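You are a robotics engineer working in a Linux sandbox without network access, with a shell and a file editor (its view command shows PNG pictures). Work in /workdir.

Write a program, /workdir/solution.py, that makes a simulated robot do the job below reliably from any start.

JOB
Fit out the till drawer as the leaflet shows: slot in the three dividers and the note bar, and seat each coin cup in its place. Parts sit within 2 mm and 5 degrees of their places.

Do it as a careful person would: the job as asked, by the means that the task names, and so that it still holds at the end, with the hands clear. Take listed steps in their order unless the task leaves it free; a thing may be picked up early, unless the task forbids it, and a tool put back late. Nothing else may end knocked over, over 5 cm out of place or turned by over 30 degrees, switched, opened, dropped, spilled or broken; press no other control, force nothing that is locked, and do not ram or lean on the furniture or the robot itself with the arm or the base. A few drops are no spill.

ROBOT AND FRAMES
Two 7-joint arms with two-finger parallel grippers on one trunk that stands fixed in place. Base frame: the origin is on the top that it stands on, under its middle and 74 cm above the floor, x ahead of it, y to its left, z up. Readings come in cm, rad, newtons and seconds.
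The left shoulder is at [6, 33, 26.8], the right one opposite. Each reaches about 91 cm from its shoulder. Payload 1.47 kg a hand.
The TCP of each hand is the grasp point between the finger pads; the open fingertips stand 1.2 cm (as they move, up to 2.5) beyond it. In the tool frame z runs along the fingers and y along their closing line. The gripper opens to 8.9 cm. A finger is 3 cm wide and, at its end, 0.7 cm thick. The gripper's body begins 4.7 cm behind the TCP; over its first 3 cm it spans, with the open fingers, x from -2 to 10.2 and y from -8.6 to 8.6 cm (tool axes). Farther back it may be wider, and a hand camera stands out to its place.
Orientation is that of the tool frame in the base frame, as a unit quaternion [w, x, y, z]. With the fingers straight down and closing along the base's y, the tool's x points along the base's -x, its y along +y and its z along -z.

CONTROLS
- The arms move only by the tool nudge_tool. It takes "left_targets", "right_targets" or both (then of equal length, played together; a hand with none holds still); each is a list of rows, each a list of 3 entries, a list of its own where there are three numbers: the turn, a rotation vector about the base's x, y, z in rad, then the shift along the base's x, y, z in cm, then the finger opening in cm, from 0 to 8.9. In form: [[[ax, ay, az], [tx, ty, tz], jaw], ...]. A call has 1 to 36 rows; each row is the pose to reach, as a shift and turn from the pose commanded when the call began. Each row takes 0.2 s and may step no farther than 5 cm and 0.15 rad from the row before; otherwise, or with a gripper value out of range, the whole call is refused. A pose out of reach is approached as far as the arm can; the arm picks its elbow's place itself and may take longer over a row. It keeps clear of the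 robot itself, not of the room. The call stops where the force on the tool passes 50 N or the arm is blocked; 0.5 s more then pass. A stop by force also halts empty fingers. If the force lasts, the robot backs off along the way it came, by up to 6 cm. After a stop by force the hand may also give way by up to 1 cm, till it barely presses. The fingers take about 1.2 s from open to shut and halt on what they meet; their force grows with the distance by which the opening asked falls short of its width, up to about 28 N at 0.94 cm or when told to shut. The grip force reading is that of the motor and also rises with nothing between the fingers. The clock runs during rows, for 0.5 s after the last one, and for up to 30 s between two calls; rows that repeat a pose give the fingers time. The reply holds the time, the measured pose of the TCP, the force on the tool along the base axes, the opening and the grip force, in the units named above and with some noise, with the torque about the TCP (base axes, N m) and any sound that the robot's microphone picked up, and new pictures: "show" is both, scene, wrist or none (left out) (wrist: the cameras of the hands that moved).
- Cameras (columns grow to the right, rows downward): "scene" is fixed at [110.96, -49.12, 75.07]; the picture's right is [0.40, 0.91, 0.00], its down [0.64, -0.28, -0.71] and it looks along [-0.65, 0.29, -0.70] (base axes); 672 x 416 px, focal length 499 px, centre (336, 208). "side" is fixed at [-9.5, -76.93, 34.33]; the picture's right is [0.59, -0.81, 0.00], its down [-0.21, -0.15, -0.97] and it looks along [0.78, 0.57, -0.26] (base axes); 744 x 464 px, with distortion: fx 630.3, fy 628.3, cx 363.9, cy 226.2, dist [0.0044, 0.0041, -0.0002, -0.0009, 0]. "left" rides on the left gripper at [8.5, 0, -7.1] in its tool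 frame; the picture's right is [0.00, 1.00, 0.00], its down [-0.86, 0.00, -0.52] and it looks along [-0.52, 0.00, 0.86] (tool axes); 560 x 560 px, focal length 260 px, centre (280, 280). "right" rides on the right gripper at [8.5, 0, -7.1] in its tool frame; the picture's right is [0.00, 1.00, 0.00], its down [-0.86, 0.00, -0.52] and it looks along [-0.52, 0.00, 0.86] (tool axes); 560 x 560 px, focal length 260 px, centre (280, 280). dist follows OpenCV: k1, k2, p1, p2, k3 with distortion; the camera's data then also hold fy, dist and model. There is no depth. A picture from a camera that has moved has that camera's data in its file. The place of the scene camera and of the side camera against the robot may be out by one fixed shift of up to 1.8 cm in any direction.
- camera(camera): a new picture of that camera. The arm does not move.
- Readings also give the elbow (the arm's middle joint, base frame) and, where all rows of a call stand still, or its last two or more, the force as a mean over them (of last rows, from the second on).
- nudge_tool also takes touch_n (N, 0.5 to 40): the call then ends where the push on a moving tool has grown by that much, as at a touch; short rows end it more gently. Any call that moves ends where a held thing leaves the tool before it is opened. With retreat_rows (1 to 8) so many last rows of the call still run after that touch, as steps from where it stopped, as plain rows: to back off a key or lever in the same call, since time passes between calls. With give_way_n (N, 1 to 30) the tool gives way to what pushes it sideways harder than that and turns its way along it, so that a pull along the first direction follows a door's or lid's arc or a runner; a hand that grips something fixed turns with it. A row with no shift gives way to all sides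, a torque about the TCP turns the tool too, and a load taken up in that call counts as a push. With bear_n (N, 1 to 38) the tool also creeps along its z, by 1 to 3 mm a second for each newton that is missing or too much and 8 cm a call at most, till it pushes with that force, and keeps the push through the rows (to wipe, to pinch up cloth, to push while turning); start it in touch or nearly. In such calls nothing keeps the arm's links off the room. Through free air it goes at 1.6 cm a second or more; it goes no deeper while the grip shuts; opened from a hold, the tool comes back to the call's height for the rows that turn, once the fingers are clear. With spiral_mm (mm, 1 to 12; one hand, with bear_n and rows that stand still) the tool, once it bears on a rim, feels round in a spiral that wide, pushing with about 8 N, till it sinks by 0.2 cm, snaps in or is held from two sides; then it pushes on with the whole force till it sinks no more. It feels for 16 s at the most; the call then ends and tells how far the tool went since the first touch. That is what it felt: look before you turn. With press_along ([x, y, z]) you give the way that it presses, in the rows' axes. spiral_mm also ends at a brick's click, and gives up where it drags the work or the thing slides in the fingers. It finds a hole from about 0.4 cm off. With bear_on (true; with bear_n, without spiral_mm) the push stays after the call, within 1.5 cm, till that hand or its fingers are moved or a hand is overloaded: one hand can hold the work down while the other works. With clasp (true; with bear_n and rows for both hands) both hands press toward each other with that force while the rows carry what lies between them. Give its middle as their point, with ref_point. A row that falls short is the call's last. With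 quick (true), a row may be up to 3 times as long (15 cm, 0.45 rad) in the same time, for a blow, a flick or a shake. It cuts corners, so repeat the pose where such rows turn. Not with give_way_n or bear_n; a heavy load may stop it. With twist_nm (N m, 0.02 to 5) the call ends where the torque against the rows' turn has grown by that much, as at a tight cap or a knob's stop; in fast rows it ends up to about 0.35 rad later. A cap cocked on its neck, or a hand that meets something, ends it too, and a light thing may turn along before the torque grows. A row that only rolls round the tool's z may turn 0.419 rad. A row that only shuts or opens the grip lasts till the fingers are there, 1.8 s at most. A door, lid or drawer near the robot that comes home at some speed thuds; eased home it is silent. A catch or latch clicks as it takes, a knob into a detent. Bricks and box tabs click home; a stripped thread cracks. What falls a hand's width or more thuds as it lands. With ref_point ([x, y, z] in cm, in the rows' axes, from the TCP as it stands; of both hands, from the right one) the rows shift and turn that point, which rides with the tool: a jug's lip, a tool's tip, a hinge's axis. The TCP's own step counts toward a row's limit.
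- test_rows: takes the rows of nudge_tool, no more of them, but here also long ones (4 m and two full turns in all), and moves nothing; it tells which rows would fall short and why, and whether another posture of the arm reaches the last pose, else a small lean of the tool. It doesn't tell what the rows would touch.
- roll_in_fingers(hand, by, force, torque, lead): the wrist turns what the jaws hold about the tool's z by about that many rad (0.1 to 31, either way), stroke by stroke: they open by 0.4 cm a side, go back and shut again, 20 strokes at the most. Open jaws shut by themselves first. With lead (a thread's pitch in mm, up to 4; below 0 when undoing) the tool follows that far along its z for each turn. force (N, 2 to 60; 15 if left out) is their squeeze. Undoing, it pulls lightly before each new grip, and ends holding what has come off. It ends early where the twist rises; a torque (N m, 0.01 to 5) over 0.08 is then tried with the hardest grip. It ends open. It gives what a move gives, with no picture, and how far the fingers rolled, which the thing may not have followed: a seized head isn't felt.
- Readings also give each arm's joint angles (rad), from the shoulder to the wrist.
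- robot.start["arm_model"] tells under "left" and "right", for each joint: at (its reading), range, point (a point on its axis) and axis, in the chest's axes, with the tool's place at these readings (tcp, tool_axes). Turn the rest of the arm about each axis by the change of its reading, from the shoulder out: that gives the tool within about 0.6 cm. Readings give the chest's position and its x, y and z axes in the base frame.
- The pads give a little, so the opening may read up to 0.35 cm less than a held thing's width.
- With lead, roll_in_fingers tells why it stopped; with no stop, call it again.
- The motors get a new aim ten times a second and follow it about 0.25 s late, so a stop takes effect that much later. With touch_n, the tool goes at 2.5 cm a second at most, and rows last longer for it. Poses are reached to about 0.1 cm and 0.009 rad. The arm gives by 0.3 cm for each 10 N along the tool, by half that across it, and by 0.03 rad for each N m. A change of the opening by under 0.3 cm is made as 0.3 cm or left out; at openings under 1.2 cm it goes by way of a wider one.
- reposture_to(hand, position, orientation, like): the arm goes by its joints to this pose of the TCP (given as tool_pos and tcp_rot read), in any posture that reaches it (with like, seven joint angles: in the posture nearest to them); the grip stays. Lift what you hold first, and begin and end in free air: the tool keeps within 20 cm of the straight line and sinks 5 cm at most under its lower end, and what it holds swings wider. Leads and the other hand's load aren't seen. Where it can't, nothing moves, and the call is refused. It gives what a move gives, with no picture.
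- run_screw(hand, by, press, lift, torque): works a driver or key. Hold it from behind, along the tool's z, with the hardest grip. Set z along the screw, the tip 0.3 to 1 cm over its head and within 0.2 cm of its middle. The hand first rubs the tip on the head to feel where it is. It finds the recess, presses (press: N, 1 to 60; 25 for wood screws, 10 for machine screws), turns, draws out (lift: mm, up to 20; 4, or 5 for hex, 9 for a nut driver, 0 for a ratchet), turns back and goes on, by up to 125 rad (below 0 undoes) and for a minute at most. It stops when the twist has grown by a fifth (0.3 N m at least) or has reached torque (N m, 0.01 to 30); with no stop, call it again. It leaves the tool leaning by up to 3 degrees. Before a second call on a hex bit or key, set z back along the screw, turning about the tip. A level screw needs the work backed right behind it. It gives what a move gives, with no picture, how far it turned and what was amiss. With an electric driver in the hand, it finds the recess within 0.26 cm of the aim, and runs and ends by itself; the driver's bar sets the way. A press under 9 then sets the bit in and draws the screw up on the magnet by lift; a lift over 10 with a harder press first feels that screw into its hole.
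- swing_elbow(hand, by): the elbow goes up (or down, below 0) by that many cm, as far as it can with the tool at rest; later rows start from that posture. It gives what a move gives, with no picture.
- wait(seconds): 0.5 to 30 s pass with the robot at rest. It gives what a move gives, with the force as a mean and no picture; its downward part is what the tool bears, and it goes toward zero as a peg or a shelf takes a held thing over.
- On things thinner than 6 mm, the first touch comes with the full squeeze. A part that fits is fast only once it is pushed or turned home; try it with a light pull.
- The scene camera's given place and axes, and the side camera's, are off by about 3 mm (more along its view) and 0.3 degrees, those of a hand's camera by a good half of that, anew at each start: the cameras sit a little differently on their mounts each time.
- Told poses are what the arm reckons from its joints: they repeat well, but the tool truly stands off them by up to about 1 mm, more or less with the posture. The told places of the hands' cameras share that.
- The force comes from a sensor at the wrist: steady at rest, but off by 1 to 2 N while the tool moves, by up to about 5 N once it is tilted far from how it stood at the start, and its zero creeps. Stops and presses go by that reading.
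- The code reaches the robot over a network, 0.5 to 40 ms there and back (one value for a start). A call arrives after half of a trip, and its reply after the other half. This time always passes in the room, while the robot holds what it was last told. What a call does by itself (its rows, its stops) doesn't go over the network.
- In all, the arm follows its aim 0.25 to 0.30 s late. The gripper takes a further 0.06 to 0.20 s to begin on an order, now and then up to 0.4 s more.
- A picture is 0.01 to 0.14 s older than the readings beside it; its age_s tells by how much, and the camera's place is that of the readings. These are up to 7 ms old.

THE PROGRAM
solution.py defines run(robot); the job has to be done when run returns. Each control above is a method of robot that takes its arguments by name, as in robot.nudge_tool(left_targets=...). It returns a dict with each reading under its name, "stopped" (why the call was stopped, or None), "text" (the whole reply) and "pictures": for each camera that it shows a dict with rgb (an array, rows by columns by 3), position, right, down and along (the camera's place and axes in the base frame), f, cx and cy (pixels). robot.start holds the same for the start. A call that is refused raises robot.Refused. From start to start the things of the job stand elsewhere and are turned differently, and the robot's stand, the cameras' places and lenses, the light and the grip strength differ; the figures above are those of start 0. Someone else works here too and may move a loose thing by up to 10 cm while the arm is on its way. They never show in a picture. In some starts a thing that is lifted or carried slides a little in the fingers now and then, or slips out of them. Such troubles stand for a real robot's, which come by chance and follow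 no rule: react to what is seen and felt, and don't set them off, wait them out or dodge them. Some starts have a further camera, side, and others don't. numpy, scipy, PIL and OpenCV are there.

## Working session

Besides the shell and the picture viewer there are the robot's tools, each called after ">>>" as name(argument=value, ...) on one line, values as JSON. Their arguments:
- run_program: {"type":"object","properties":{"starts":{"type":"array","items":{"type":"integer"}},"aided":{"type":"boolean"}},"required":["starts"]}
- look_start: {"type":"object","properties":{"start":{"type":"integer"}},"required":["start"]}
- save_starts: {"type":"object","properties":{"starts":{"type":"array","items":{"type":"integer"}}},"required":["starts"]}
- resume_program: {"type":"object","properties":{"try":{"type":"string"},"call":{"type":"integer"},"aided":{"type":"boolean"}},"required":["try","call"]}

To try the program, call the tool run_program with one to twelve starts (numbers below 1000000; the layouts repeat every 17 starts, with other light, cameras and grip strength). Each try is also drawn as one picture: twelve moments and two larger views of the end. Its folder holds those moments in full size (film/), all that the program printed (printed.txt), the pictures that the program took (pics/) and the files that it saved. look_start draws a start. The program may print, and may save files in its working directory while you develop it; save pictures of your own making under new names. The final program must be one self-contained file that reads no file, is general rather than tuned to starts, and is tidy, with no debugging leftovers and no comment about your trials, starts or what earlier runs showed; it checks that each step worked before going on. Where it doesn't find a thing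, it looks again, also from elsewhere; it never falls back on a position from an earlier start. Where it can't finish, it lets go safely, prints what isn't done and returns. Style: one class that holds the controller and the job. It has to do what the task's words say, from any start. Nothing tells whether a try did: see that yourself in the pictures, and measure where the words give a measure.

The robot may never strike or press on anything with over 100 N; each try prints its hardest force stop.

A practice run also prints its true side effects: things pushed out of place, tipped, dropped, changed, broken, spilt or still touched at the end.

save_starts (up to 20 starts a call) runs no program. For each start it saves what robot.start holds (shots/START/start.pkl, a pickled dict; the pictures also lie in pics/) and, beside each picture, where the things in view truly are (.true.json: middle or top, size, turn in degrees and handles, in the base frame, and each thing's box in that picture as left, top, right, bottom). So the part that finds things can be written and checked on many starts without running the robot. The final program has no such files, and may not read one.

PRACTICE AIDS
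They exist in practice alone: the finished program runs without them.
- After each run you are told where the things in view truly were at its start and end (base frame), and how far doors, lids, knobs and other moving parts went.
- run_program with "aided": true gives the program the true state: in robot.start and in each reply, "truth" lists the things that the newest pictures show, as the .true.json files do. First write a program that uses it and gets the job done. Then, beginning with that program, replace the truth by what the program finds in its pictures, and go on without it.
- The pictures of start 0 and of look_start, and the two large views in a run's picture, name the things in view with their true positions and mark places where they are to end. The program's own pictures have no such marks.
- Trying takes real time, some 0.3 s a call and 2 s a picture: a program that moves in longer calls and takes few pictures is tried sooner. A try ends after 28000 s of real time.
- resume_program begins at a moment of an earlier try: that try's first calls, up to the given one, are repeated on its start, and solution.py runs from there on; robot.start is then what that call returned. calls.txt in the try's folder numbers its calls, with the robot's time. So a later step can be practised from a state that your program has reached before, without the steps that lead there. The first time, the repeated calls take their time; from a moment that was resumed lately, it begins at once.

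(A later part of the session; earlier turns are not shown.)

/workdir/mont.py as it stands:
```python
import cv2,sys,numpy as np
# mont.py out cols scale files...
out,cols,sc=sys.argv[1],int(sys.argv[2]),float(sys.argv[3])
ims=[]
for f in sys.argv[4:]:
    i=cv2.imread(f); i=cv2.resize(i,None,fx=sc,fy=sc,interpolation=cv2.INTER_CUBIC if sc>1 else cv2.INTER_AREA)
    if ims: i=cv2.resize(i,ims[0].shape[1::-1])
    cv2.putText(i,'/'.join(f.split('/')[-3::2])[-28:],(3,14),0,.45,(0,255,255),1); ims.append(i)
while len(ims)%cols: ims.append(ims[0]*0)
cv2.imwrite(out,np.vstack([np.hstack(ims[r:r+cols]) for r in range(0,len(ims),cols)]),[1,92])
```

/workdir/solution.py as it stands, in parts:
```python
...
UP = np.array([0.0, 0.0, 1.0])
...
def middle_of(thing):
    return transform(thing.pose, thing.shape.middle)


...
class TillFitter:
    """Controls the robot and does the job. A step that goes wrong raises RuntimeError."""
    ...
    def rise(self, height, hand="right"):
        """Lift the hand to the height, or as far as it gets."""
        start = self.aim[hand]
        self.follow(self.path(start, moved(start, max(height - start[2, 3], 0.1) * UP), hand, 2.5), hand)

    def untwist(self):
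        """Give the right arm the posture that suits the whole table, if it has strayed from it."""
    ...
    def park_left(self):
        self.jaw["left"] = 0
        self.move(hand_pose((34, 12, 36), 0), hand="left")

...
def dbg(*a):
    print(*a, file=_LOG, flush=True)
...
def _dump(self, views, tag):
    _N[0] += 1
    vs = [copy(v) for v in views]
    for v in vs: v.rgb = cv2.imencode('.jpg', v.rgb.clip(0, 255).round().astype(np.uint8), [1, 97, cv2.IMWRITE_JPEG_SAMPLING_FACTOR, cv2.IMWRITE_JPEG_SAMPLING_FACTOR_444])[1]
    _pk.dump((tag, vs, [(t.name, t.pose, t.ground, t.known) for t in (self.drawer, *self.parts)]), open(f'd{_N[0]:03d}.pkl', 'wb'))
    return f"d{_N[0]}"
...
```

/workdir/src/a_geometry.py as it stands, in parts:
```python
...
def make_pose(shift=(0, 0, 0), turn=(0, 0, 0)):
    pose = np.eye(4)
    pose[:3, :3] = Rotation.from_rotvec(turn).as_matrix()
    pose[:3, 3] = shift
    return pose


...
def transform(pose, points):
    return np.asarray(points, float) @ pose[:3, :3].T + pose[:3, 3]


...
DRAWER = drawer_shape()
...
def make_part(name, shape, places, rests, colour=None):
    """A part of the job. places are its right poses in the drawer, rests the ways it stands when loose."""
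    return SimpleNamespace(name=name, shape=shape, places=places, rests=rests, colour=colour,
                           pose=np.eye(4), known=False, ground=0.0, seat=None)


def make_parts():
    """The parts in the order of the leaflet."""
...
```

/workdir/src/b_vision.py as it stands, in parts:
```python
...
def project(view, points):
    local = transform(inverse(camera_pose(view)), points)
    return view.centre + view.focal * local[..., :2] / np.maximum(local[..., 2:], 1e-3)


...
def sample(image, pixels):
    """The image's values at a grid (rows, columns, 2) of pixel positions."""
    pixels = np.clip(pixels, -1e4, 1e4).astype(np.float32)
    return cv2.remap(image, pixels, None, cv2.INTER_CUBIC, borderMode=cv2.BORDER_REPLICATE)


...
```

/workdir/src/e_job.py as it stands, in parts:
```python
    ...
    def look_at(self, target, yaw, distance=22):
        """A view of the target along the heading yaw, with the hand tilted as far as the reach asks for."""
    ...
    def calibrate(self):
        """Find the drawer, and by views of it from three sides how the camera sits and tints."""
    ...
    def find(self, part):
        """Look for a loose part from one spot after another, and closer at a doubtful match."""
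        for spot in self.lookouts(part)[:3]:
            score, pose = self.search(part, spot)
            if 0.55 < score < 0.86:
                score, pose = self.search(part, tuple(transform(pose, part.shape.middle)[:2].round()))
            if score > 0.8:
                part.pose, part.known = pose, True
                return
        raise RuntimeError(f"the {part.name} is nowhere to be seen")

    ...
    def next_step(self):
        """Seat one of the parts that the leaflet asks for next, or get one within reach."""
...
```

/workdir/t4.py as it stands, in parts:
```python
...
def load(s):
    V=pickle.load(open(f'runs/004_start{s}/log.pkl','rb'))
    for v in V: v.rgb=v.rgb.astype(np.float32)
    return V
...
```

```bash
cd /workdir; ls runs/017_start11/pics | grep -E '^(18)[0-9].*png' | tr '\n' ' '; python mont.py v/b.jpg 3 0.8 runs/017_start11/pics/192_right.png runs/017_start11/pics/194_right.png runs/017_start11/pics/196_right.png runs/017_start11/pics/199_right.png runs/017_start11/pics/201_right.png runs/017_start11/pics/000_side.png
```

```text
181_right.png 184_right.png 187_right.png 
```

View /workdir/v/b.jpg

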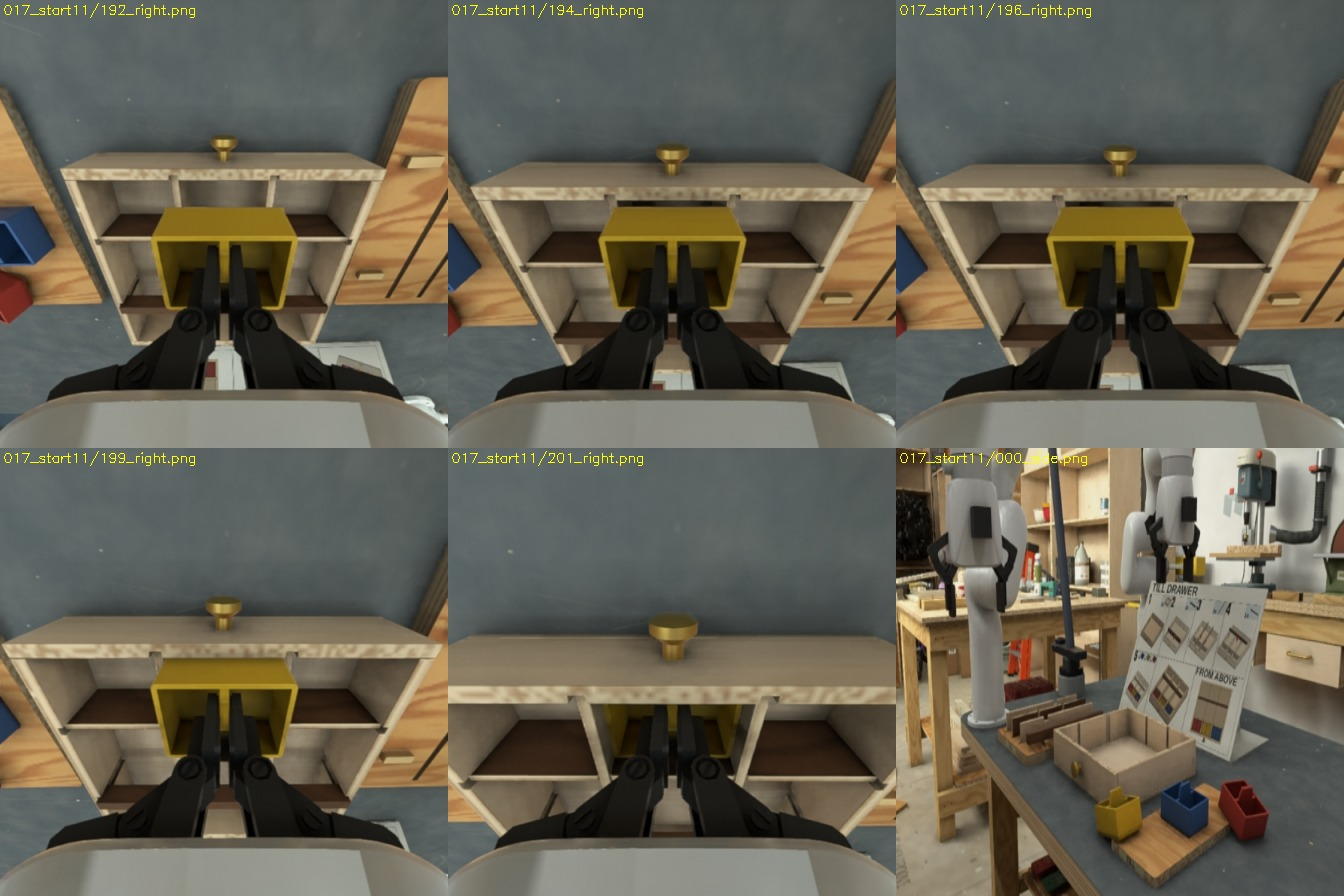

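```bash
cd /workdir; ls runs/017_start11/pics | grep -E '^(2[0-3])[0-9].*png' | tr '\n' ' '; f=$(ls runs/017_start11/pics/2[1-2]*png | head -6); python mont.py v/b.jpg 3 0.8 $f
```

```text
201_right.png 208_right.png 210_right.png 212_right.png 215_right.png 217_right.png 219_right.png 221_right.png 223_right.png 226_right.png 228_right.png 230_right.png 232_right.png 234_right.png 236_right.png 239_right.png 
```

View /workdir/v/b.jpg

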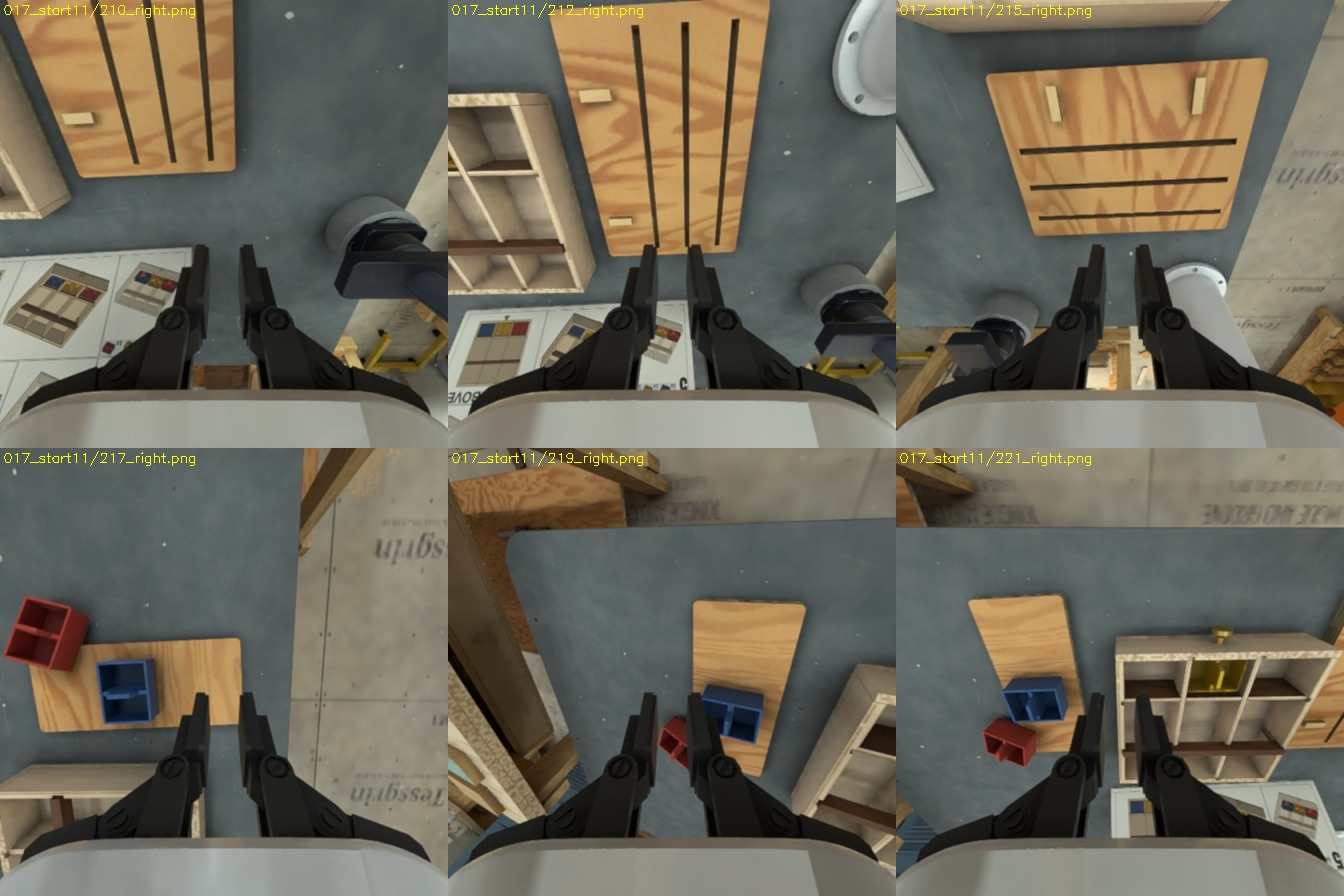

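```bash
cd /workdir; cat build.sh
cat > dev_drop.py <<'EOF'

# ---- practice harness: let a part fall somewhere on its way
class _Dropper:
    def __init__(self, robot, which, rng):
        self.r, self.which, self.rng, self.f = robot, list(which), rng, None
    def __getattr__(self, n): return getattr(self.r, n)
    def nudge_tool(self, **k):
        hold = self.f and self.f.held.get('right'); rows = k.get('right_targets')
        if hold and rows and self.which and self.f.parts.index(hold.part) in self.which and len(rows) > 5 and 'touch_n' not in k \
                and np.linalg.norm(rows[-1][1][:2]) > 6:
            self.which.remove(self.f.parts.index(hold.part))
            n = int(self.rng.choice([1, 2, 2, 3, 3, 4]) if self.rng.random() < EARLY else self.rng.integers(4, len(rows)))
            rows = [list(r) for r in (rows + rows[-1:] * 3)[:n + 3]]
            for r in rows[n:]: r[2] = min(hold.width + 1.5, 8.9)
            dbg(f'DROP {hold.part.name} at row {n} of {len(k["right_targets"])}')
            self.r.nudge_tool(right_targets=rows)
            r = self.r.nudge_tool(right_targets=[[[0, 0, 0], [0, 0, 0], 0]])
            r['stopped'] = 'dropped'
            return r
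        return self.r.nudge_tool(**k)
EARLY = 0.55
def _rng(robot): return np.random.default_rng(int(np.asarray(robot.start['pictures']['scene']['rgb']).sum()) + SEED)
EOF
python - <<'EOF'
import re
s=open('/workdir/src/e_job.py').read()
s=s.replace("            if score > 0.8:\n","            if score > 0.74:\n")
open('/workdir/src/e_job.py','w').write(s)
EOF
./build.sh; cat dev_drop.py >> solution.py; cat >> solution.py <<'EOF'
SEED = 1
def _run(robot):
    rng = _rng(robot)
    d = _Dropper(robot, [rng.choice([0, 0, 1, 1, 2, 3])], rng); f = d.f = TillFitter(d)
    f.rise(35, "left"); f.jaw["right"] = 0; f.rise(30); f.park_left(); f.untwist(); f.calibrate()
    try:
        while d.which: f.next_step()
    except RuntimeError as e: print(e)
    part = [p for p in f.parts[:4] if not p.known][0]
    f.rise(15); f.park_left()
    spot = middle_of(part) * (1, 1, 0) + 4 * UP
    views = [f.look_at(spot, yaw, 25) for yaw in (np.pi / 2, np.pi, 1.5 * np.pi)]
    dbg('DATA', part.name, spot, _dump(f, views, part.name))
EOF
```

```text
#!/bin/sh
# build.sh [final]
cd /workdir
if [ "$1" = final ]; then cat src/[a-y]_*.py > solution.py; else cat src/[a-z]_*.py > solution.py; fi
python -c "import ast;ast.parse(open('solution.py').read())" && wc -l solution.py
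1251 solution.py
```

>>> run_program(starts=[2,3,5,7,10,14,16,4,6,9,13,17])

```text
start 2: the program ran to its end; ended at 73 s after 33 calls; force stops 0; side effects: none; picture: runs/018_start2/film.png
truly, at the start (base frame, cm): till drawer middle [55.0, -15.0, 2.8], turned -4.0 degrees; walnut coin divider middle [27.5, -23.3, 2.9], turned 94.0 degrees; birch note divider middle [23.2, -23.6, 2.9], turned 94.0 degrees; birch note divider middle [31.8, -23.0, 2.9], turned -86.0 degrees; walnut note bar middle [36.2, -22.7, 3.5], turned 94.0 degrees; red coin cup middle [81.6, -12.8, 3.6], turned 130.0 degrees; yellow coin cup middle [72.2, -35.4, 3.3], turned -18.0 degrees; blue coin cup middle [78.4, -22.6, 3.6], turned 2.0 degrees; till drawer leaflet middle [57.1, 13.7, 13.3], turned 3.0 degrees; divider parts board middle [29.7, -23.1, 1.3], turned 4.0 degrees
truly, at the end (base frame, cm): till drawer middle [55.0, -15.0, 2.8], turned -4.0 degrees; walnut coin divider middle [53.0, -21.0, 3.6], turned 176.0 degrees; birch note divider middle [23.1, -23.6, 2.9], turned 94.0 degrees; birch note divider middle [31.7, -23.0, 2.9], turned -86.0 degrees; walnut note bar middle [36.1, -22.7, 3.5], turned 94.0 degrees; red coin cup middle [81.6, -12.8, 3.6], turned 130.0 degrees; yellow coin cup middle [72.2, -35.4, 3.3], turned -18.0 degrees; blue coin cup middle [78.4, -22.6, 3.6], turned 2.0 degrees; coin cup board middle [78.4, -22.6, 0.6], turned 2.0 degrees; divider parts board middle [29.6, -23.2, 1.3], turned 4.0 degrees; till drawer leaflet middle [57.1, 13.7, 13.3], turned 3.0 degrees
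the coin divider slipped out of the fingers

start 3: the program ran to its end; ended at 108 s after 60 calls; force stops 0; side effects: none; picture: runs/018_start3/film.png
truly, at the start (base frame, cm): till drawer middle [54.8, -15.0, 2.8], turned 0.0 degrees; walnut coin divider middle [24.9, -19.7, 2.9], turned 107.0 degrees; birch note divider middle [20.8, -21.0, 2.9], turned 107.0 degrees; birch note divider middle [29.0, -18.5, 2.9], turned -73.0 degrees; walnut note bar middle [33.2, -17.2, 3.5], turned 107.0 degrees; red coin cup middle [71.9, -7.2, 3.3], turned -80.0 degrees; yellow coin cup middle [75.1, -31.1, 3.6], turned 85.0 degrees; blue coin cup middle [83.7, -12.6, 3.2], turned 88.0 degrees; till drawer leaflet middle [49.4, 16.5, 13.3], turned 9.0 degrees; divider parts board middle [27.0, -19.1, 1.3], turned 17.0 degrees
truly, at the end (base frame, cm): till drawer middle [54.8, -15.0, 2.8], turned 0.0 degrees; walnut coin divider middle [54.9, -19.2, 2.9], turned -180.0 degrees; birch note divider middle [20.7, -21.0, 2.9], turned 107.0 degrees; birch note divider middle [28.6, -18.0, 2.1], turned -69.0 degrees; walnut note bar middle [33.1, -17.2, 3.5], turned 106.0 degrees; red coin cup middle [71.9, -7.2, 3.3], turned -80.0 degrees; yellow coin cup middle [75.1, -31.1, 3.6], turned 85.0 degrees; blue coin cup middle [83.7, -12.6, 3.2], turned 88.0 degrees; divider parts board middle [26.9, -19.1, 1.3], turned 17.0 degrees; till drawer leaflet middle [49.4, 16.5, 13.3], turned 9.0 degrees
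the first note divider slipped out of the fingers

start 5: the program ran to its end; ended at 152 s after 90 calls; force stops 0; side effects: none; picture: runs/018_start5/film.png
truly, at the start (base frame, cm): till drawer middle [55.8, -15.8, 2.8], turned 1.0 degrees; walnut coin divider middle [27.4, -20.3, 2.9], turned 87.0 degrees; birch note divider middle [23.1, -20.1, 2.9], turned 87.0 degrees; birch note divider middle [31.7, -20.6, 2.9], turned -93.0 degrees; walnut note bar middle [36.1, -20.8, 3.5], turned 87.0 degrees; red coin cup middle [75.5, -11.0, 3.6], turned -102.0 degrees; yellow coin cup middle [77.2, -34.4, 3.6], turned 98.0 degrees; blue coin cup middle [75.1, -23.0, 3.6], turned 83.0 degrees; till drawer leaflet middle [49.3, 14.5, 13.3], turned -2.0 degrees; divider parts board middle [29.6, -20.5, 1.3], turned -3.0 degrees
truly, at the end (base frame, cm): till drawer middle [55.8, -15.7, 2.8], turned 1.0 degrees; walnut coin divider middle [55.9, -19.9, 2.9], turned 1.0 degrees; birch note divider middle [40.0, -19.7, 1.4], turned 87.0 degrees; birch note divider middle [51.9, -14.8, 2.9], turned 91.0 degrees; walnut note bar middle [35.9, -20.8, 3.5], turned 85.0 degrees; red coin cup middle [75.5, -11.0, 3.6], turned -102.0 degrees; yellow coin cup middle [77.2, -34.4, 3.6], turned 98.0 degrees; blue coin cup middle [75.1, -23.0, 3.6], turned 83.0 degrees; divider parts board middle [29.5, -20.4, 1.3], turned -3.0 degrees; till drawer leaflet middle [49.3, 14.5, 13.3], turned -2.0 degrees; coin cup board middle [76.7, -23.5, 0.6], turned 0.0 degrees
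the second note divider slipped out of the fingers

start 7: the program ran to its end; ended at 77 s after 34 calls; force stops 0; side effects: none; picture: runs/018_start7/film.png
truly, at the start (base frame, cm): till drawer middle [54.9, -17.9, 2.8], turned -1.0 degrees; walnut coin divider middle [25.8, -21.8, 2.9], turned 107.0 degrees; birch note divider middle [21.7, -23.0, 2.9], turned 107.0 degrees; birch note divider middle [29.9, -20.5, 2.9], turned -73.0 degrees; walnut note bar middle [34.1, -19.2, 3.5], turned 107.0 degrees; red coin cup middle [73.7, -11.4, 3.6], turned 4.0 degrees; yellow coin cup middle [75.3, -31.8, 3.6], turned -143.0 degrees; blue coin cup middle [74.8, -20.2, 3.6], turned -77.0 degrees; till drawer leaflet middle [52.8, 16.2, 13.3], turned 6.0 degrees; divider parts board middle [27.9, -21.1, 1.3], turned 17.0 degrees
truly, at the end (base frame, cm): till drawer middle [54.9, -17.9, 2.8], turned -1.0 degrees; walnut coin divider middle [28.0, -21.8, 4.1], turned 107.0 degrees; birch note divider middle [21.7, -23.0, 2.9], turned 107.0 degrees; birch note divider middle [29.9, -20.5, 2.9], turned -73.0 degrees; walnut note bar middle [34.1, -19.2, 3.5], turned 107.0 degrees; red coin cup middle [73.7, -11.4, 3.6], turned 4.0 degrees; yellow coin cup middle [75.3, -31.8, 3.6], turned -143.0 degrees; blue coin cup middle [74.8, -20.2, 3.6], turned -77.0 degrees; divider parts board middle [27.9, -21.1, 1.3], turned 17.0 degrees; till drawer leaflet middle [52.8, 16.2, 13.3], turned 6.0 degrees
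the coin divider slipped out of the fingers

start 10: the program ran to its end; ended at 73 s after 35 calls; force stops 0; side effects: none; picture: runs/018_start10/film.png
truly, at the start (base frame, cm): till drawer middle [55.9, -15.5, 2.8], turned -3.0 degrees; walnut coin divider middle [27.2, -21.0, 2.9], turned 82.0 degrees; birch note divider middle [23.0, -20.4, 2.9], turned 82.0 degrees; birch note divider middle [31.5, -21.6, 2.9], turned -98.0 degrees; walnut note bar middle [35.8, -22.3, 3.5], turned 82.0 degrees; red coin cup middle [83.7, -11.9, 3.1], turned 96.0 degrees; yellow coin cup middle [71.3, -35.9, 3.2], turned -161.0 degrees; blue coin cup middle [80.3, -22.1, 3.6], turned -137.0 degrees; coin cup board middle [77.2, -22.1, 0.6], turned 5.0 degrees; till drawer leaflet middle [43.5, 17.4, 13.3], turned 7.0 degrees; divider parts board middle [29.4, -21.3, 1.3], turned -8.0 degrees
truly, at the end (base frame, cm): till drawer middle [55.9, -15.5, 2.8], turned -3.0 degrees; walnut coin divider middle [33.9, -21.3, 4.1], turned 82.0 degrees; birch note divider middle [22.9, -20.4, 2.9], turned 82.0 degrees; birch note divider middle [31.5, -21.6, 2.9], turned -98.0 degrees; walnut note bar middle [35.8, -22.3, 3.5], turned 82.0 degrees; red coin cup middle [83.7, -11.9, 3.1], turned 96.0 degrees; yellow coin cup middle [71.3, -35.9, 3.2], turned -161.0 degrees; blue coin cup middle [80.3, -22.1, 3.6], turned -137.0 degrees; divider parts board middle [29.4, -21.3, 1.3], turned -8.0 degrees; till drawer leaflet middle [43.5, 17.4, 13.3], turned 7.0 degrees; coin cup board middle [77.2, -22.1, 0.6], turned 5.0 degrees
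the coin divider slipped out of the fingers

start 14: the program ran to its end; ended at 138 s after 86 calls; force stops 0; side effects: none; picture: runs/018_start14/film.png
truly, at the start (base frame, cm): till drawer middle [54.5, -15.0, 2.8], turned 0.0 degrees; walnut coin divider middle [27.3, -22.6, 2.9], turned 96.0 degrees; birch note divider middle [23.0, -23.0, 2.9], turned 96.0 degrees; birch note divider middle [31.5, -22.1, 2.9], turned -84.0 degrees; walnut note bar middle [35.9, -21.7, 3.5], turned 96.0 degrees; red coin cup middle [80.9, -10.6, 3.6], turned 106.0 degrees; yellow coin cup middle [70.4, -36.8, 3.3], turned 40.0 degrees; blue coin cup middle [82.1, -20.7, 3.6], turned -159.0 degrees; till drawer leaflet middle [58.9, 16.4, 13.3], turned -9.0 degrees; divider parts board middle [29.4, -22.3, 1.3], turned 6.0 degrees
truly, at the end (base frame, cm): till drawer middle [54.5, -14.9, 2.8], turned 0.0 degrees; walnut coin divider middle [54.5, -19.1, 2.9], turned 0.0 degrees; birch note divider middle [24.7, -23.2, 4.1], turned 96.0 degrees; birch note divider middle [50.6, -13.9, 2.9], turned 90.0 degrees; walnut note bar middle [35.8, -21.7, 3.5], turned 96.0 degrees; red coin cup middle [80.9, -10.6, 3.6], turned 106.0 degrees; yellow coin cup middle [70.4, -36.8, 3.3], turned 40.0 degrees; blue coin cup middle [82.1, -20.7, 3.6], turned -159.0 degrees; divider parts board middle [29.3, -22.3, 1.3], turned 6.0 degrees; till drawer leaflet middle [58.9, 16.4, 13.3], turned -9.0 degrees
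the second note divider slipped out of the fingers

start 16: the program ran to its end; ended at 145 s after 89 calls; force stops 0; side effects: none; picture: runs/018_start16/film.png
truly, at the start (base frame, cm): till drawer middle [53.9, -23.3, 2.8], turned -174.0 degrees; walnut coin divider middle [26.4, -21.8, 2.9], turned 91.0 degrees; birch note divider middle [22.1, -21.9, 2.9], turned 91.0 degrees; birch note divider middle [30.7, -21.8, 2.9], turned -89.0 degrees; walnut note bar middle [35.1, -21.7, 3.5], turned 91.0 degrees; red coin cup middle [73.6, -11.0, 3.6], turned 157.0 degrees; yellow coin cup middle [78.3, -33.4, 3.6], turned -40.0 degrees; blue coin cup middle [73.2, -23.5, 3.6], turned -113.0 degrees; till drawer leaflet middle [44.0, 16.3, 13.3], turned 6.0 degrees; divider parts board middle [28.6, -21.8, 1.3], turned 1.0 degrees; coin cup board middle [76.1, -22.3, 0.6], turned 3.0 degrees
truly, at the end (base frame, cm): till drawer middle [54.0, -23.4, 2.8], turned -175.0 degrees; walnut coin divider middle [53.6, -19.2, 2.9], turned -175.0 degrees; birch note divider middle [29.4, -27.5, 2.1], turned 114.0 degrees; birch note divider middle [57.9, -24.1, 2.9], turned -84.0 degrees; walnut note bar middle [35.1, -21.7, 3.5], turned 91.0 degrees; red coin cup middle [73.6, -11.0, 3.6], turned 157.0 degrees; yellow coin cup middle [78.3, -33.4, 3.6], turned -40.0 degrees; blue coin cup middle [73.2, -23.5, 3.6], turned -113.0 degrees; divider parts board middle [28.6, -21.8, 1.3], turned 0.0 degrees; till drawer leaflet middle [44.0, 16.3, 13.3], turned 6.0 degrees
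the second note divider slipped out of the fingers

start 4: the program ran to its end; ended at 106 s after 61 calls; force stops 0; side effects: none; picture: runs/018_start4/film.png
truly, at the start (base frame, cm): till drawer middle [52.8, -18.8, 2.8], turned 12.0 degrees; walnut coin divider middle [23.3, -19.6, 2.9], turned 98.0 degrees; birch note divider middle [19.1, -20.2, 2.9], turned 98.0 degrees; birch note divider middle [27.6, -19.0, 2.9], turned -82.0 degrees; walnut note bar middle [31.9, -18.4, 3.5], turned 98.0 degrees; red coin cup middle [77.8, -11.8, 3.6], turned -133.0 degrees; yellow coin cup middle [78.3, -34.8, 3.6], turned -180.0 degrees; blue coin cup middle [74.3, -23.8, 3.6], turned -30.0 degrees; till drawer leaflet middle [54.5, 14.7, 13.3], turned 9.0 degrees; divider parts board middle [25.5, -19.3, 1.3], turned 8.0 degrees
truly, at the end (base frame, cm): till drawer middle [52.8, -18.8, 2.8], turned 12.0 degrees; walnut coin divider middle [53.8, -22.9, 2.9], turned -167.0 degrees; birch note divider middle [19.1, -20.2, 2.9], turned 98.0 degrees; birch note divider middle [30.2, -18.6, 3.5], turned -82.0 degrees; walnut note bar middle [32.2, -18.3, 3.5], turned 98.0 degrees; red coin cup middle [77.8, -11.8, 3.6], turned -133.0 degrees; yellow coin cup middle [78.3, -34.8, 3.6], turned -180.0 degrees; blue coin cup middle [74.3, -23.8, 3.6], turned -30.0 degrees; divider parts board middle [25.5, -19.3, 1.3], turned 8.0 degrees; till drawer leaflet middle [54.5, 14.7, 13.3], turned 9.0 degrees
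the first note divider slipped out of the fingers

start 6: the program ran to its end; ended at 74 s after 33 calls; force stops 0; side effects: none; picture: runs/018_start6/film.png
truly, at the start (base frame, cm): till drawer middle [55.9, -16.1, 2.8], turned 6.0 degrees; walnut coin divider middle [27.4, -23.4, 2.9], turned 87.0 degrees; birch note divider middle [23.1, -23.2, 2.9], turned 87.0 degrees; birch note divider middle [31.7, -23.7, 2.9], turned -93.0 degrees; walnut note bar middle [36.0, -23.9, 3.5], turned 87.0 degrees; red coin cup middle [82.9, -10.5, 3.6], turned 72.0 degrees; yellow coin cup middle [76.7, -35.2, 3.6], turned 174.0 degrees; blue coin cup middle [76.8, -19.9, 3.6], turned 88.0 degrees; till drawer leaflet middle [61.4, 13.2, 13.3], turned -1.0 degrees; divider parts board middle [29.6, -23.6, 1.3], turned -3.0 degrees
truly, at the end (base frame, cm): till drawer middle [55.9, -16.1, 2.8], turned 6.0 degrees; walnut coin divider middle [55.8, -20.1, 5.4], turned 180.0 degrees; birch note divider middle [22.9, -23.2, 2.9], turned 87.0 degrees; birch note divider middle [31.5, -23.7, 2.9], turned -93.0 degrees; walnut note bar middle [35.9, -23.9, 3.5], turned 87.0 degrees; red coin cup middle [82.9, -10.5, 3.6], turned 72.0 degrees; yellow coin cup middle [76.7, -35.2, 3.6], turned 174.0 degrees; blue coin cup middle [76.8, -19.9, 3.6], turned 88.0 degrees; coin cup board middle [77.8, -22.6, 0.6], turned -1.0 degrees; divider parts board middle [29.4, -23.5, 1.3], turned -3.0 degrees; till drawer leaflet middle [61.4, 13.2, 13.3], turned -1.0 degrees
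the coin divider slipped out of the fingers

start 9: the program ran to its end; ended at 74 s after 33 calls; force stops 0; side effects: none; picture: runs/018_start9/film.png
truly, at the start (base frame, cm): till drawer middle [54.5, -15.7, 2.8], turned 0.0 degrees; walnut coin divider middle [27.7, -20.9, 2.9], turned 84.0 degrees; birch note divider middle [23.4, -20.4, 2.9], turned 84.0 degrees; birch note divider middle [32.0, -21.3, 2.9], turned -96.0 degrees; walnut note bar middle [36.4, -21.8, 3.5], turned 84.0 degrees; red coin cup middle [73.2, -17.0, 3.6], turned -94.0 degrees; yellow coin cup middle [76.2, -33.8, 3.6], turned 167.0 degrees; blue coin cup middle [81.7, -22.0, 3.6], turned -141.0 degrees; till drawer leaflet middle [44.1, 15.8, 13.3], turned 9.0 degrees; divider parts board middle [29.9, -21.1, 1.3], turned -6.0 degrees
truly, at the end (base frame, cm): till drawer middle [54.5, -15.7, 2.8], turned 0.0 degrees; walnut coin divider middle [49.1, -20.9, 4.2], turned 28.0 degrees; birch note divider middle [23.4, -20.4, 2.9], turned 84.0 degrees; birch note divider middle [31.9, -21.3, 2.9], turned -96.0 degrees; walnut note bar middle [36.3, -21.8, 3.5], turned 84.0 degrees; red coin cup middle [73.2, -17.0, 3.6], turned -94.0 degrees; yellow coin cup middle [76.2, -33.8, 3.6], turned 167.0 degrees; blue coin cup middle [81.7, -22.0, 3.6], turned -141.0 degrees; till drawer leaflet middle [44.1, 15.8, 13.3], turned 9.0 degrees; divider parts board middle [29.8, -21.1, 1.3], turned -6.0 degrees; coin cup board middle [77.9, -22.2, 0.6], turned -5.0 degrees
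the coin divider slipped out of the fingers

start 13: the program ran to its end; ended at 171 s after 113 calls; force stops 0; side effects: none; picture: runs/018_start13/film.png
truly, at the start (base frame, cm): till drawer middle [53.6, -18.5, 2.8], turned -6.0 degrees; walnut coin divider middle [26.5, -22.0, 2.9], turned 88.0 degrees; birch note divider middle [22.2, -21.8, 2.9], turned 88.0 degrees; birch note divider middle [30.8, -22.1, 2.9], turned -92.0 degrees; walnut note bar middle [35.2, -22.3, 3.5], turned 88.0 degrees; red coin cup middle [83.4, -12.8, 3.6], turned -22.0 degrees; yellow coin cup middle [74.8, -33.5, 3.6], turned 8.0 degrees; blue coin cup middle [82.7, -22.9, 3.6], turned 99.0 degrees; till drawer leaflet middle [45.0, 12.8, 13.3], turned -3.0 degrees; divider parts board middle [28.7, -22.0, 1.3], turned -2.0 degrees
truly, at the end (base frame, cm): till drawer middle [53.6, -18.5, 2.8], turned -6.0 degrees; walnut coin divider middle [53.1, -22.7, 2.9], turned 174.0 degrees; birch note divider middle [57.6, -18.0, 2.9], turned 84.0 degrees; birch note divider middle [49.8, -17.2, 2.9], turned 84.0 degrees; walnut note bar middle [39.0, -22.4, 0.6], turned 87.0 degrees; red coin cup middle [83.4, -12.8, 3.6], turned -22.0 degrees; yellow coin cup middle [74.8, -33.5, 3.6], turned 8.0 degrees; blue coin cup middle [82.7, -22.9, 3.6], turned 99.0 degrees; divider parts board middle [28.5, -22.0, 1.3], turned -2.0 degrees; till drawer leaflet middle [45.0, 12.8, 13.3], turned -3.0 degrees; coin cup board middle [77.8, -20.7, 0.6], turned -6.0 degrees
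the note bar slipped out of the fingers

start 17: the program ran to its end; ended at 109 s after 60 calls; force stops 0; side effects: none; picture: runs/018_start17/film.png
truly, at the start (base frame, cm): till drawer middle [54.9, -18.0, 2.8], turned -1.0 degrees; walnut coin divider middle [27.0, -21.8, 2.9], turned 96.0 degrees; birch note divider middle [22.7, -22.2, 2.9], turned 96.0 degrees; birch note divider middle [31.3, -21.3, 2.9], turned -84.0 degrees; walnut note bar middle [35.7, -20.9, 3.5], turned 96.0 degrees; red coin cup middle [82.4, -12.1, 3.6], turned -40.0 degrees; yellow coin cup middle [75.1, -31.7, 3.6], turned 71.0 degrees; blue coin cup middle [77.8, -21.0, 3.6], turned 1.0 degrees; till drawer leaflet middle [55.3, 12.9, 13.3], turned -3.0 degrees; divider parts board middle [29.2, -21.5, 1.3], turned 6.0 degrees
truly, at the end (base frame, cm): till drawer middle [55.0, -18.0, 2.8], turned -1.0 degrees; walnut coin divider middle [54.9, -22.2, 2.9], turned -1.0 degrees; birch note divider middle [22.7, -22.2, 2.9], turned 96.0 degrees; birch note divider middle [31.5, -20.9, 2.1], turned -82.0 degrees; walnut note bar middle [35.6, -20.9, 3.5], turned 96.0 degrees; red coin cup middle [82.4, -12.1, 3.6], turned -40.0 degrees; yellow coin cup middle [75.1, -31.7, 3.6], turned 71.0 degrees; blue coin cup middle [77.8, -21.0, 3.6], turned 1.0 degrees; divider parts board middle [29.1, -21.5, 1.3], turned 6.0 degrees; till drawer leaflet middle [55.3, 12.9, 13.3], turned -3.0 degrees
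the first note divider slipped out of the fingers
```

```bash
cd /workdir
mkdir -p data; for s in 2 3 5 7 10 14 16 4 6 9 13 17; do echo $s $(grep -E 'DROP' runs/018_start$s/dev.txt) $(grep DATA runs/018_start$s/dev.txt | awk '{print $NF}'); cp $(ls runs/018_start$s/d0*.pkl | tail -1) data/drop$s.pkl; done
cat > v1.py <<'EOF'
exec(open('t4.py').read())
ims=[]
for s in (2,3,5,7,10,14,16,4,6,9,13,17):
    tag,vs,th=pickle.load(open(f'data/drop{s}.pkl','rb'))
    im=cv2.imdecode(vs[0].rgb,1)[:,:,::-1][40:400,60:500].copy()
    cv2.putText(im,f'{s} {tag}',(5,20),0,.6,(0,255,255),2); ims.append(im)
cv2.imwrite('v/b.jpg',np.vstack([np.hstack(ims[i:i+4]) for i in (0,4,8)]),[1,92])
EOF
python v1.py
```

```text
2 DROP coin divider at row 16 of 19 d4
3 DROP first note divider at row 2 of 22 d10
5 DROP second note divider at row 7 of 16 d16
7 DROP coin divider at row 3 of 22 d4
10 DROP coin divider at row 5 of 20 d4
14 DROP second note divider at row 3 of 16 d16
16 DROP second note divider at row 11 of 22 d17
4 DROP first note divider at row 3 of 22 d10
6 DROP coin divider at row 19 of 22 d4
9 DROP coin divider at row 12 of 19 d4
13 DROP note bar at row 1 of 18 d22
17 DROP first note divider at row 3 of 22 d10
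```

View /workdir/v/b.jpg

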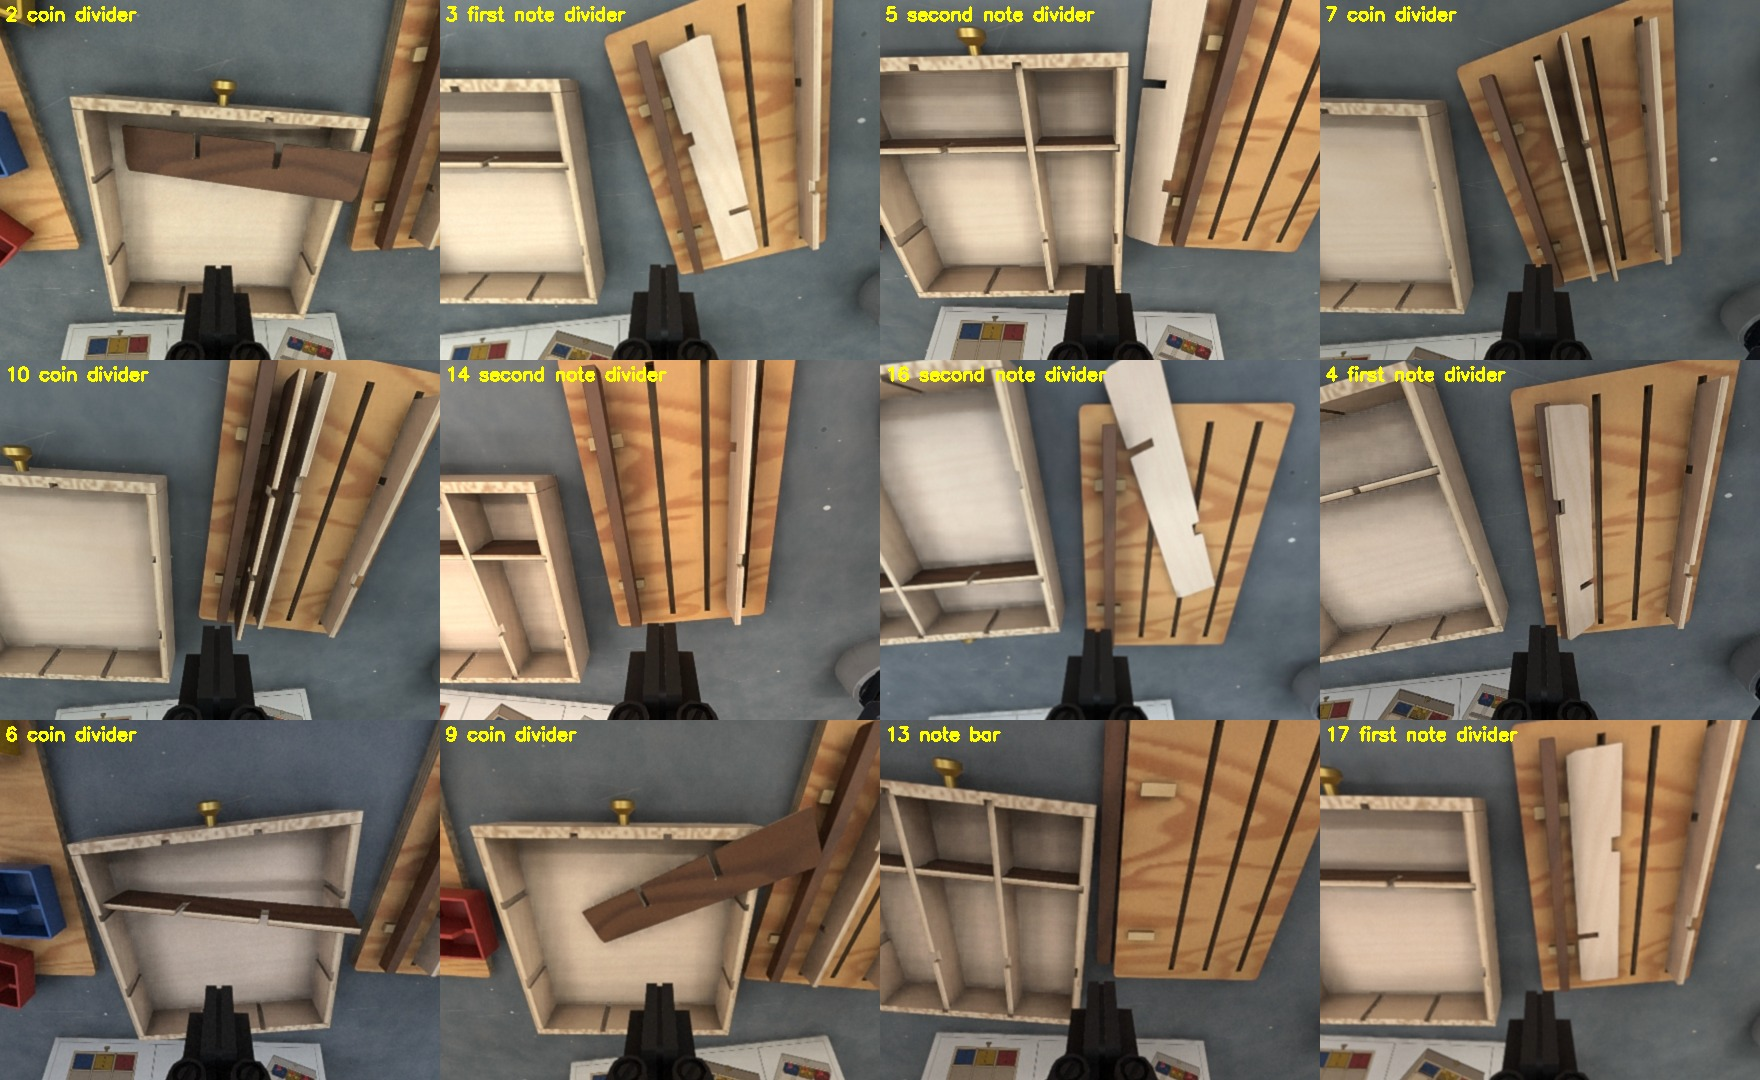

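```bash
cd /workdir; cat > v2.py <<'EOF'
exec(open('t4.py').read())
def loadpk(f):
    tag,vs,th=pickle.load(open(f,'rb'))
    for v in vs: v.rgb=cv2.imdecode(v.rgb,1).astype(np.float32)
    parts={p.name:p for p in make_parts()+[make_part('drawer',DRAWER,[],[])]}
    for name,pose,g,k in th:
        if name in parts: p=parts[name]; p.pose,p.ground,p.known=pose,g,k
    return tag,vs,parts
if __name__=='__main__':
    tag,vs,parts=loadpk('data/drop13.pkl')
    R=make_pose((28.5,-22.0,0),np.radians(-2)*UP)
    ims=[]
    for v,z in ((vs[0],1.8),(vs[1],1.8),(vs[0],2.6)):
        X,Y=np.meshgrid(np.arange(-11,12,.04),np.arange(15,-15,-.04))
        P=transform(R,np.stack([X,Y,0*X+z],-1))
        im=sample(v.rgb,project(v,P))[:,:,::-1].clip(0,255).astype(np.uint8).copy()
        for k in range(-15,15):
            cv2.line(im,(0,int((15-k)/.04)),(8 if k%5 else 20,int((15-k)/.04)),(0,0,255),1); cv2.line(im,(int((k+11)/.04),0),(int((k+11)/.04),8 if k%5 else 20),(0,0,255),1)
        ims.append(im)
    cv2.imwrite('v/b.jpg',np.hstack(ims),[1,92])
EOF
python v2.py; python - <<'EOF'
import json,glob
for s in (0,3,7):
    d=json.load(open(glob.glob(f'/workdir/shots/{s}/pics/*scene.true.json')[0]))
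    for t in (d['things'] if isinstance(d,dict) else d):
        if 'board' in t['name'] or 'leaflet' in t['name']: print(s,{k:v for k,v in t.items() if k!='box'})
EOF
```

```text
0 {'name': 'till drawer leaflet', 'centre': [55.3, 13.0, 13.3], 'size': [42.0, 19.3, 26.5], 'yaw': -3.0, 'tilt': 0, 'foot_top_z': [0.0, 26.5]}
0 {'name': 'divider parts board', 'centre': [29.2, -21.5, 1.3], 'size': [18.5, 26.5, 2.6], 'yaw': 6.0, 'tilt': 0, 'foot_top_z': [0.0, 2.6]}
3 {'name': 'till drawer leaflet', 'centre': [49.4, 16.5, 13.3], 'size': [42.0, 19.3, 26.5], 'yaw': 9.0, 'tilt': 0, 'foot_top_z': [0.0, 26.5]}
3 {'name': 'divider parts board', 'centre': [27.0, -19.1, 1.3], 'size': [18.5, 26.5, 2.6], 'yaw': 17.0, 'tilt': 0, 'foot_top_z': [0.0, 2.6]}
7 {'name': 'till drawer leaflet', 'centre': [52.8, 16.2, 13.3], 'size': [42.0, 19.3, 26.5], 'yaw': 6.0, 'tilt': 0, 'foot_top_z': [0.0, 26.5]}
7 {'name': 'divider parts board', 'centre': [27.9, -21.1, 1.3], 'size': [18.5, 26.5, 2.6], 'yaw': 17.0, 'tilt': 0, 'foot_top_z': [0.0, 2.6]}
```

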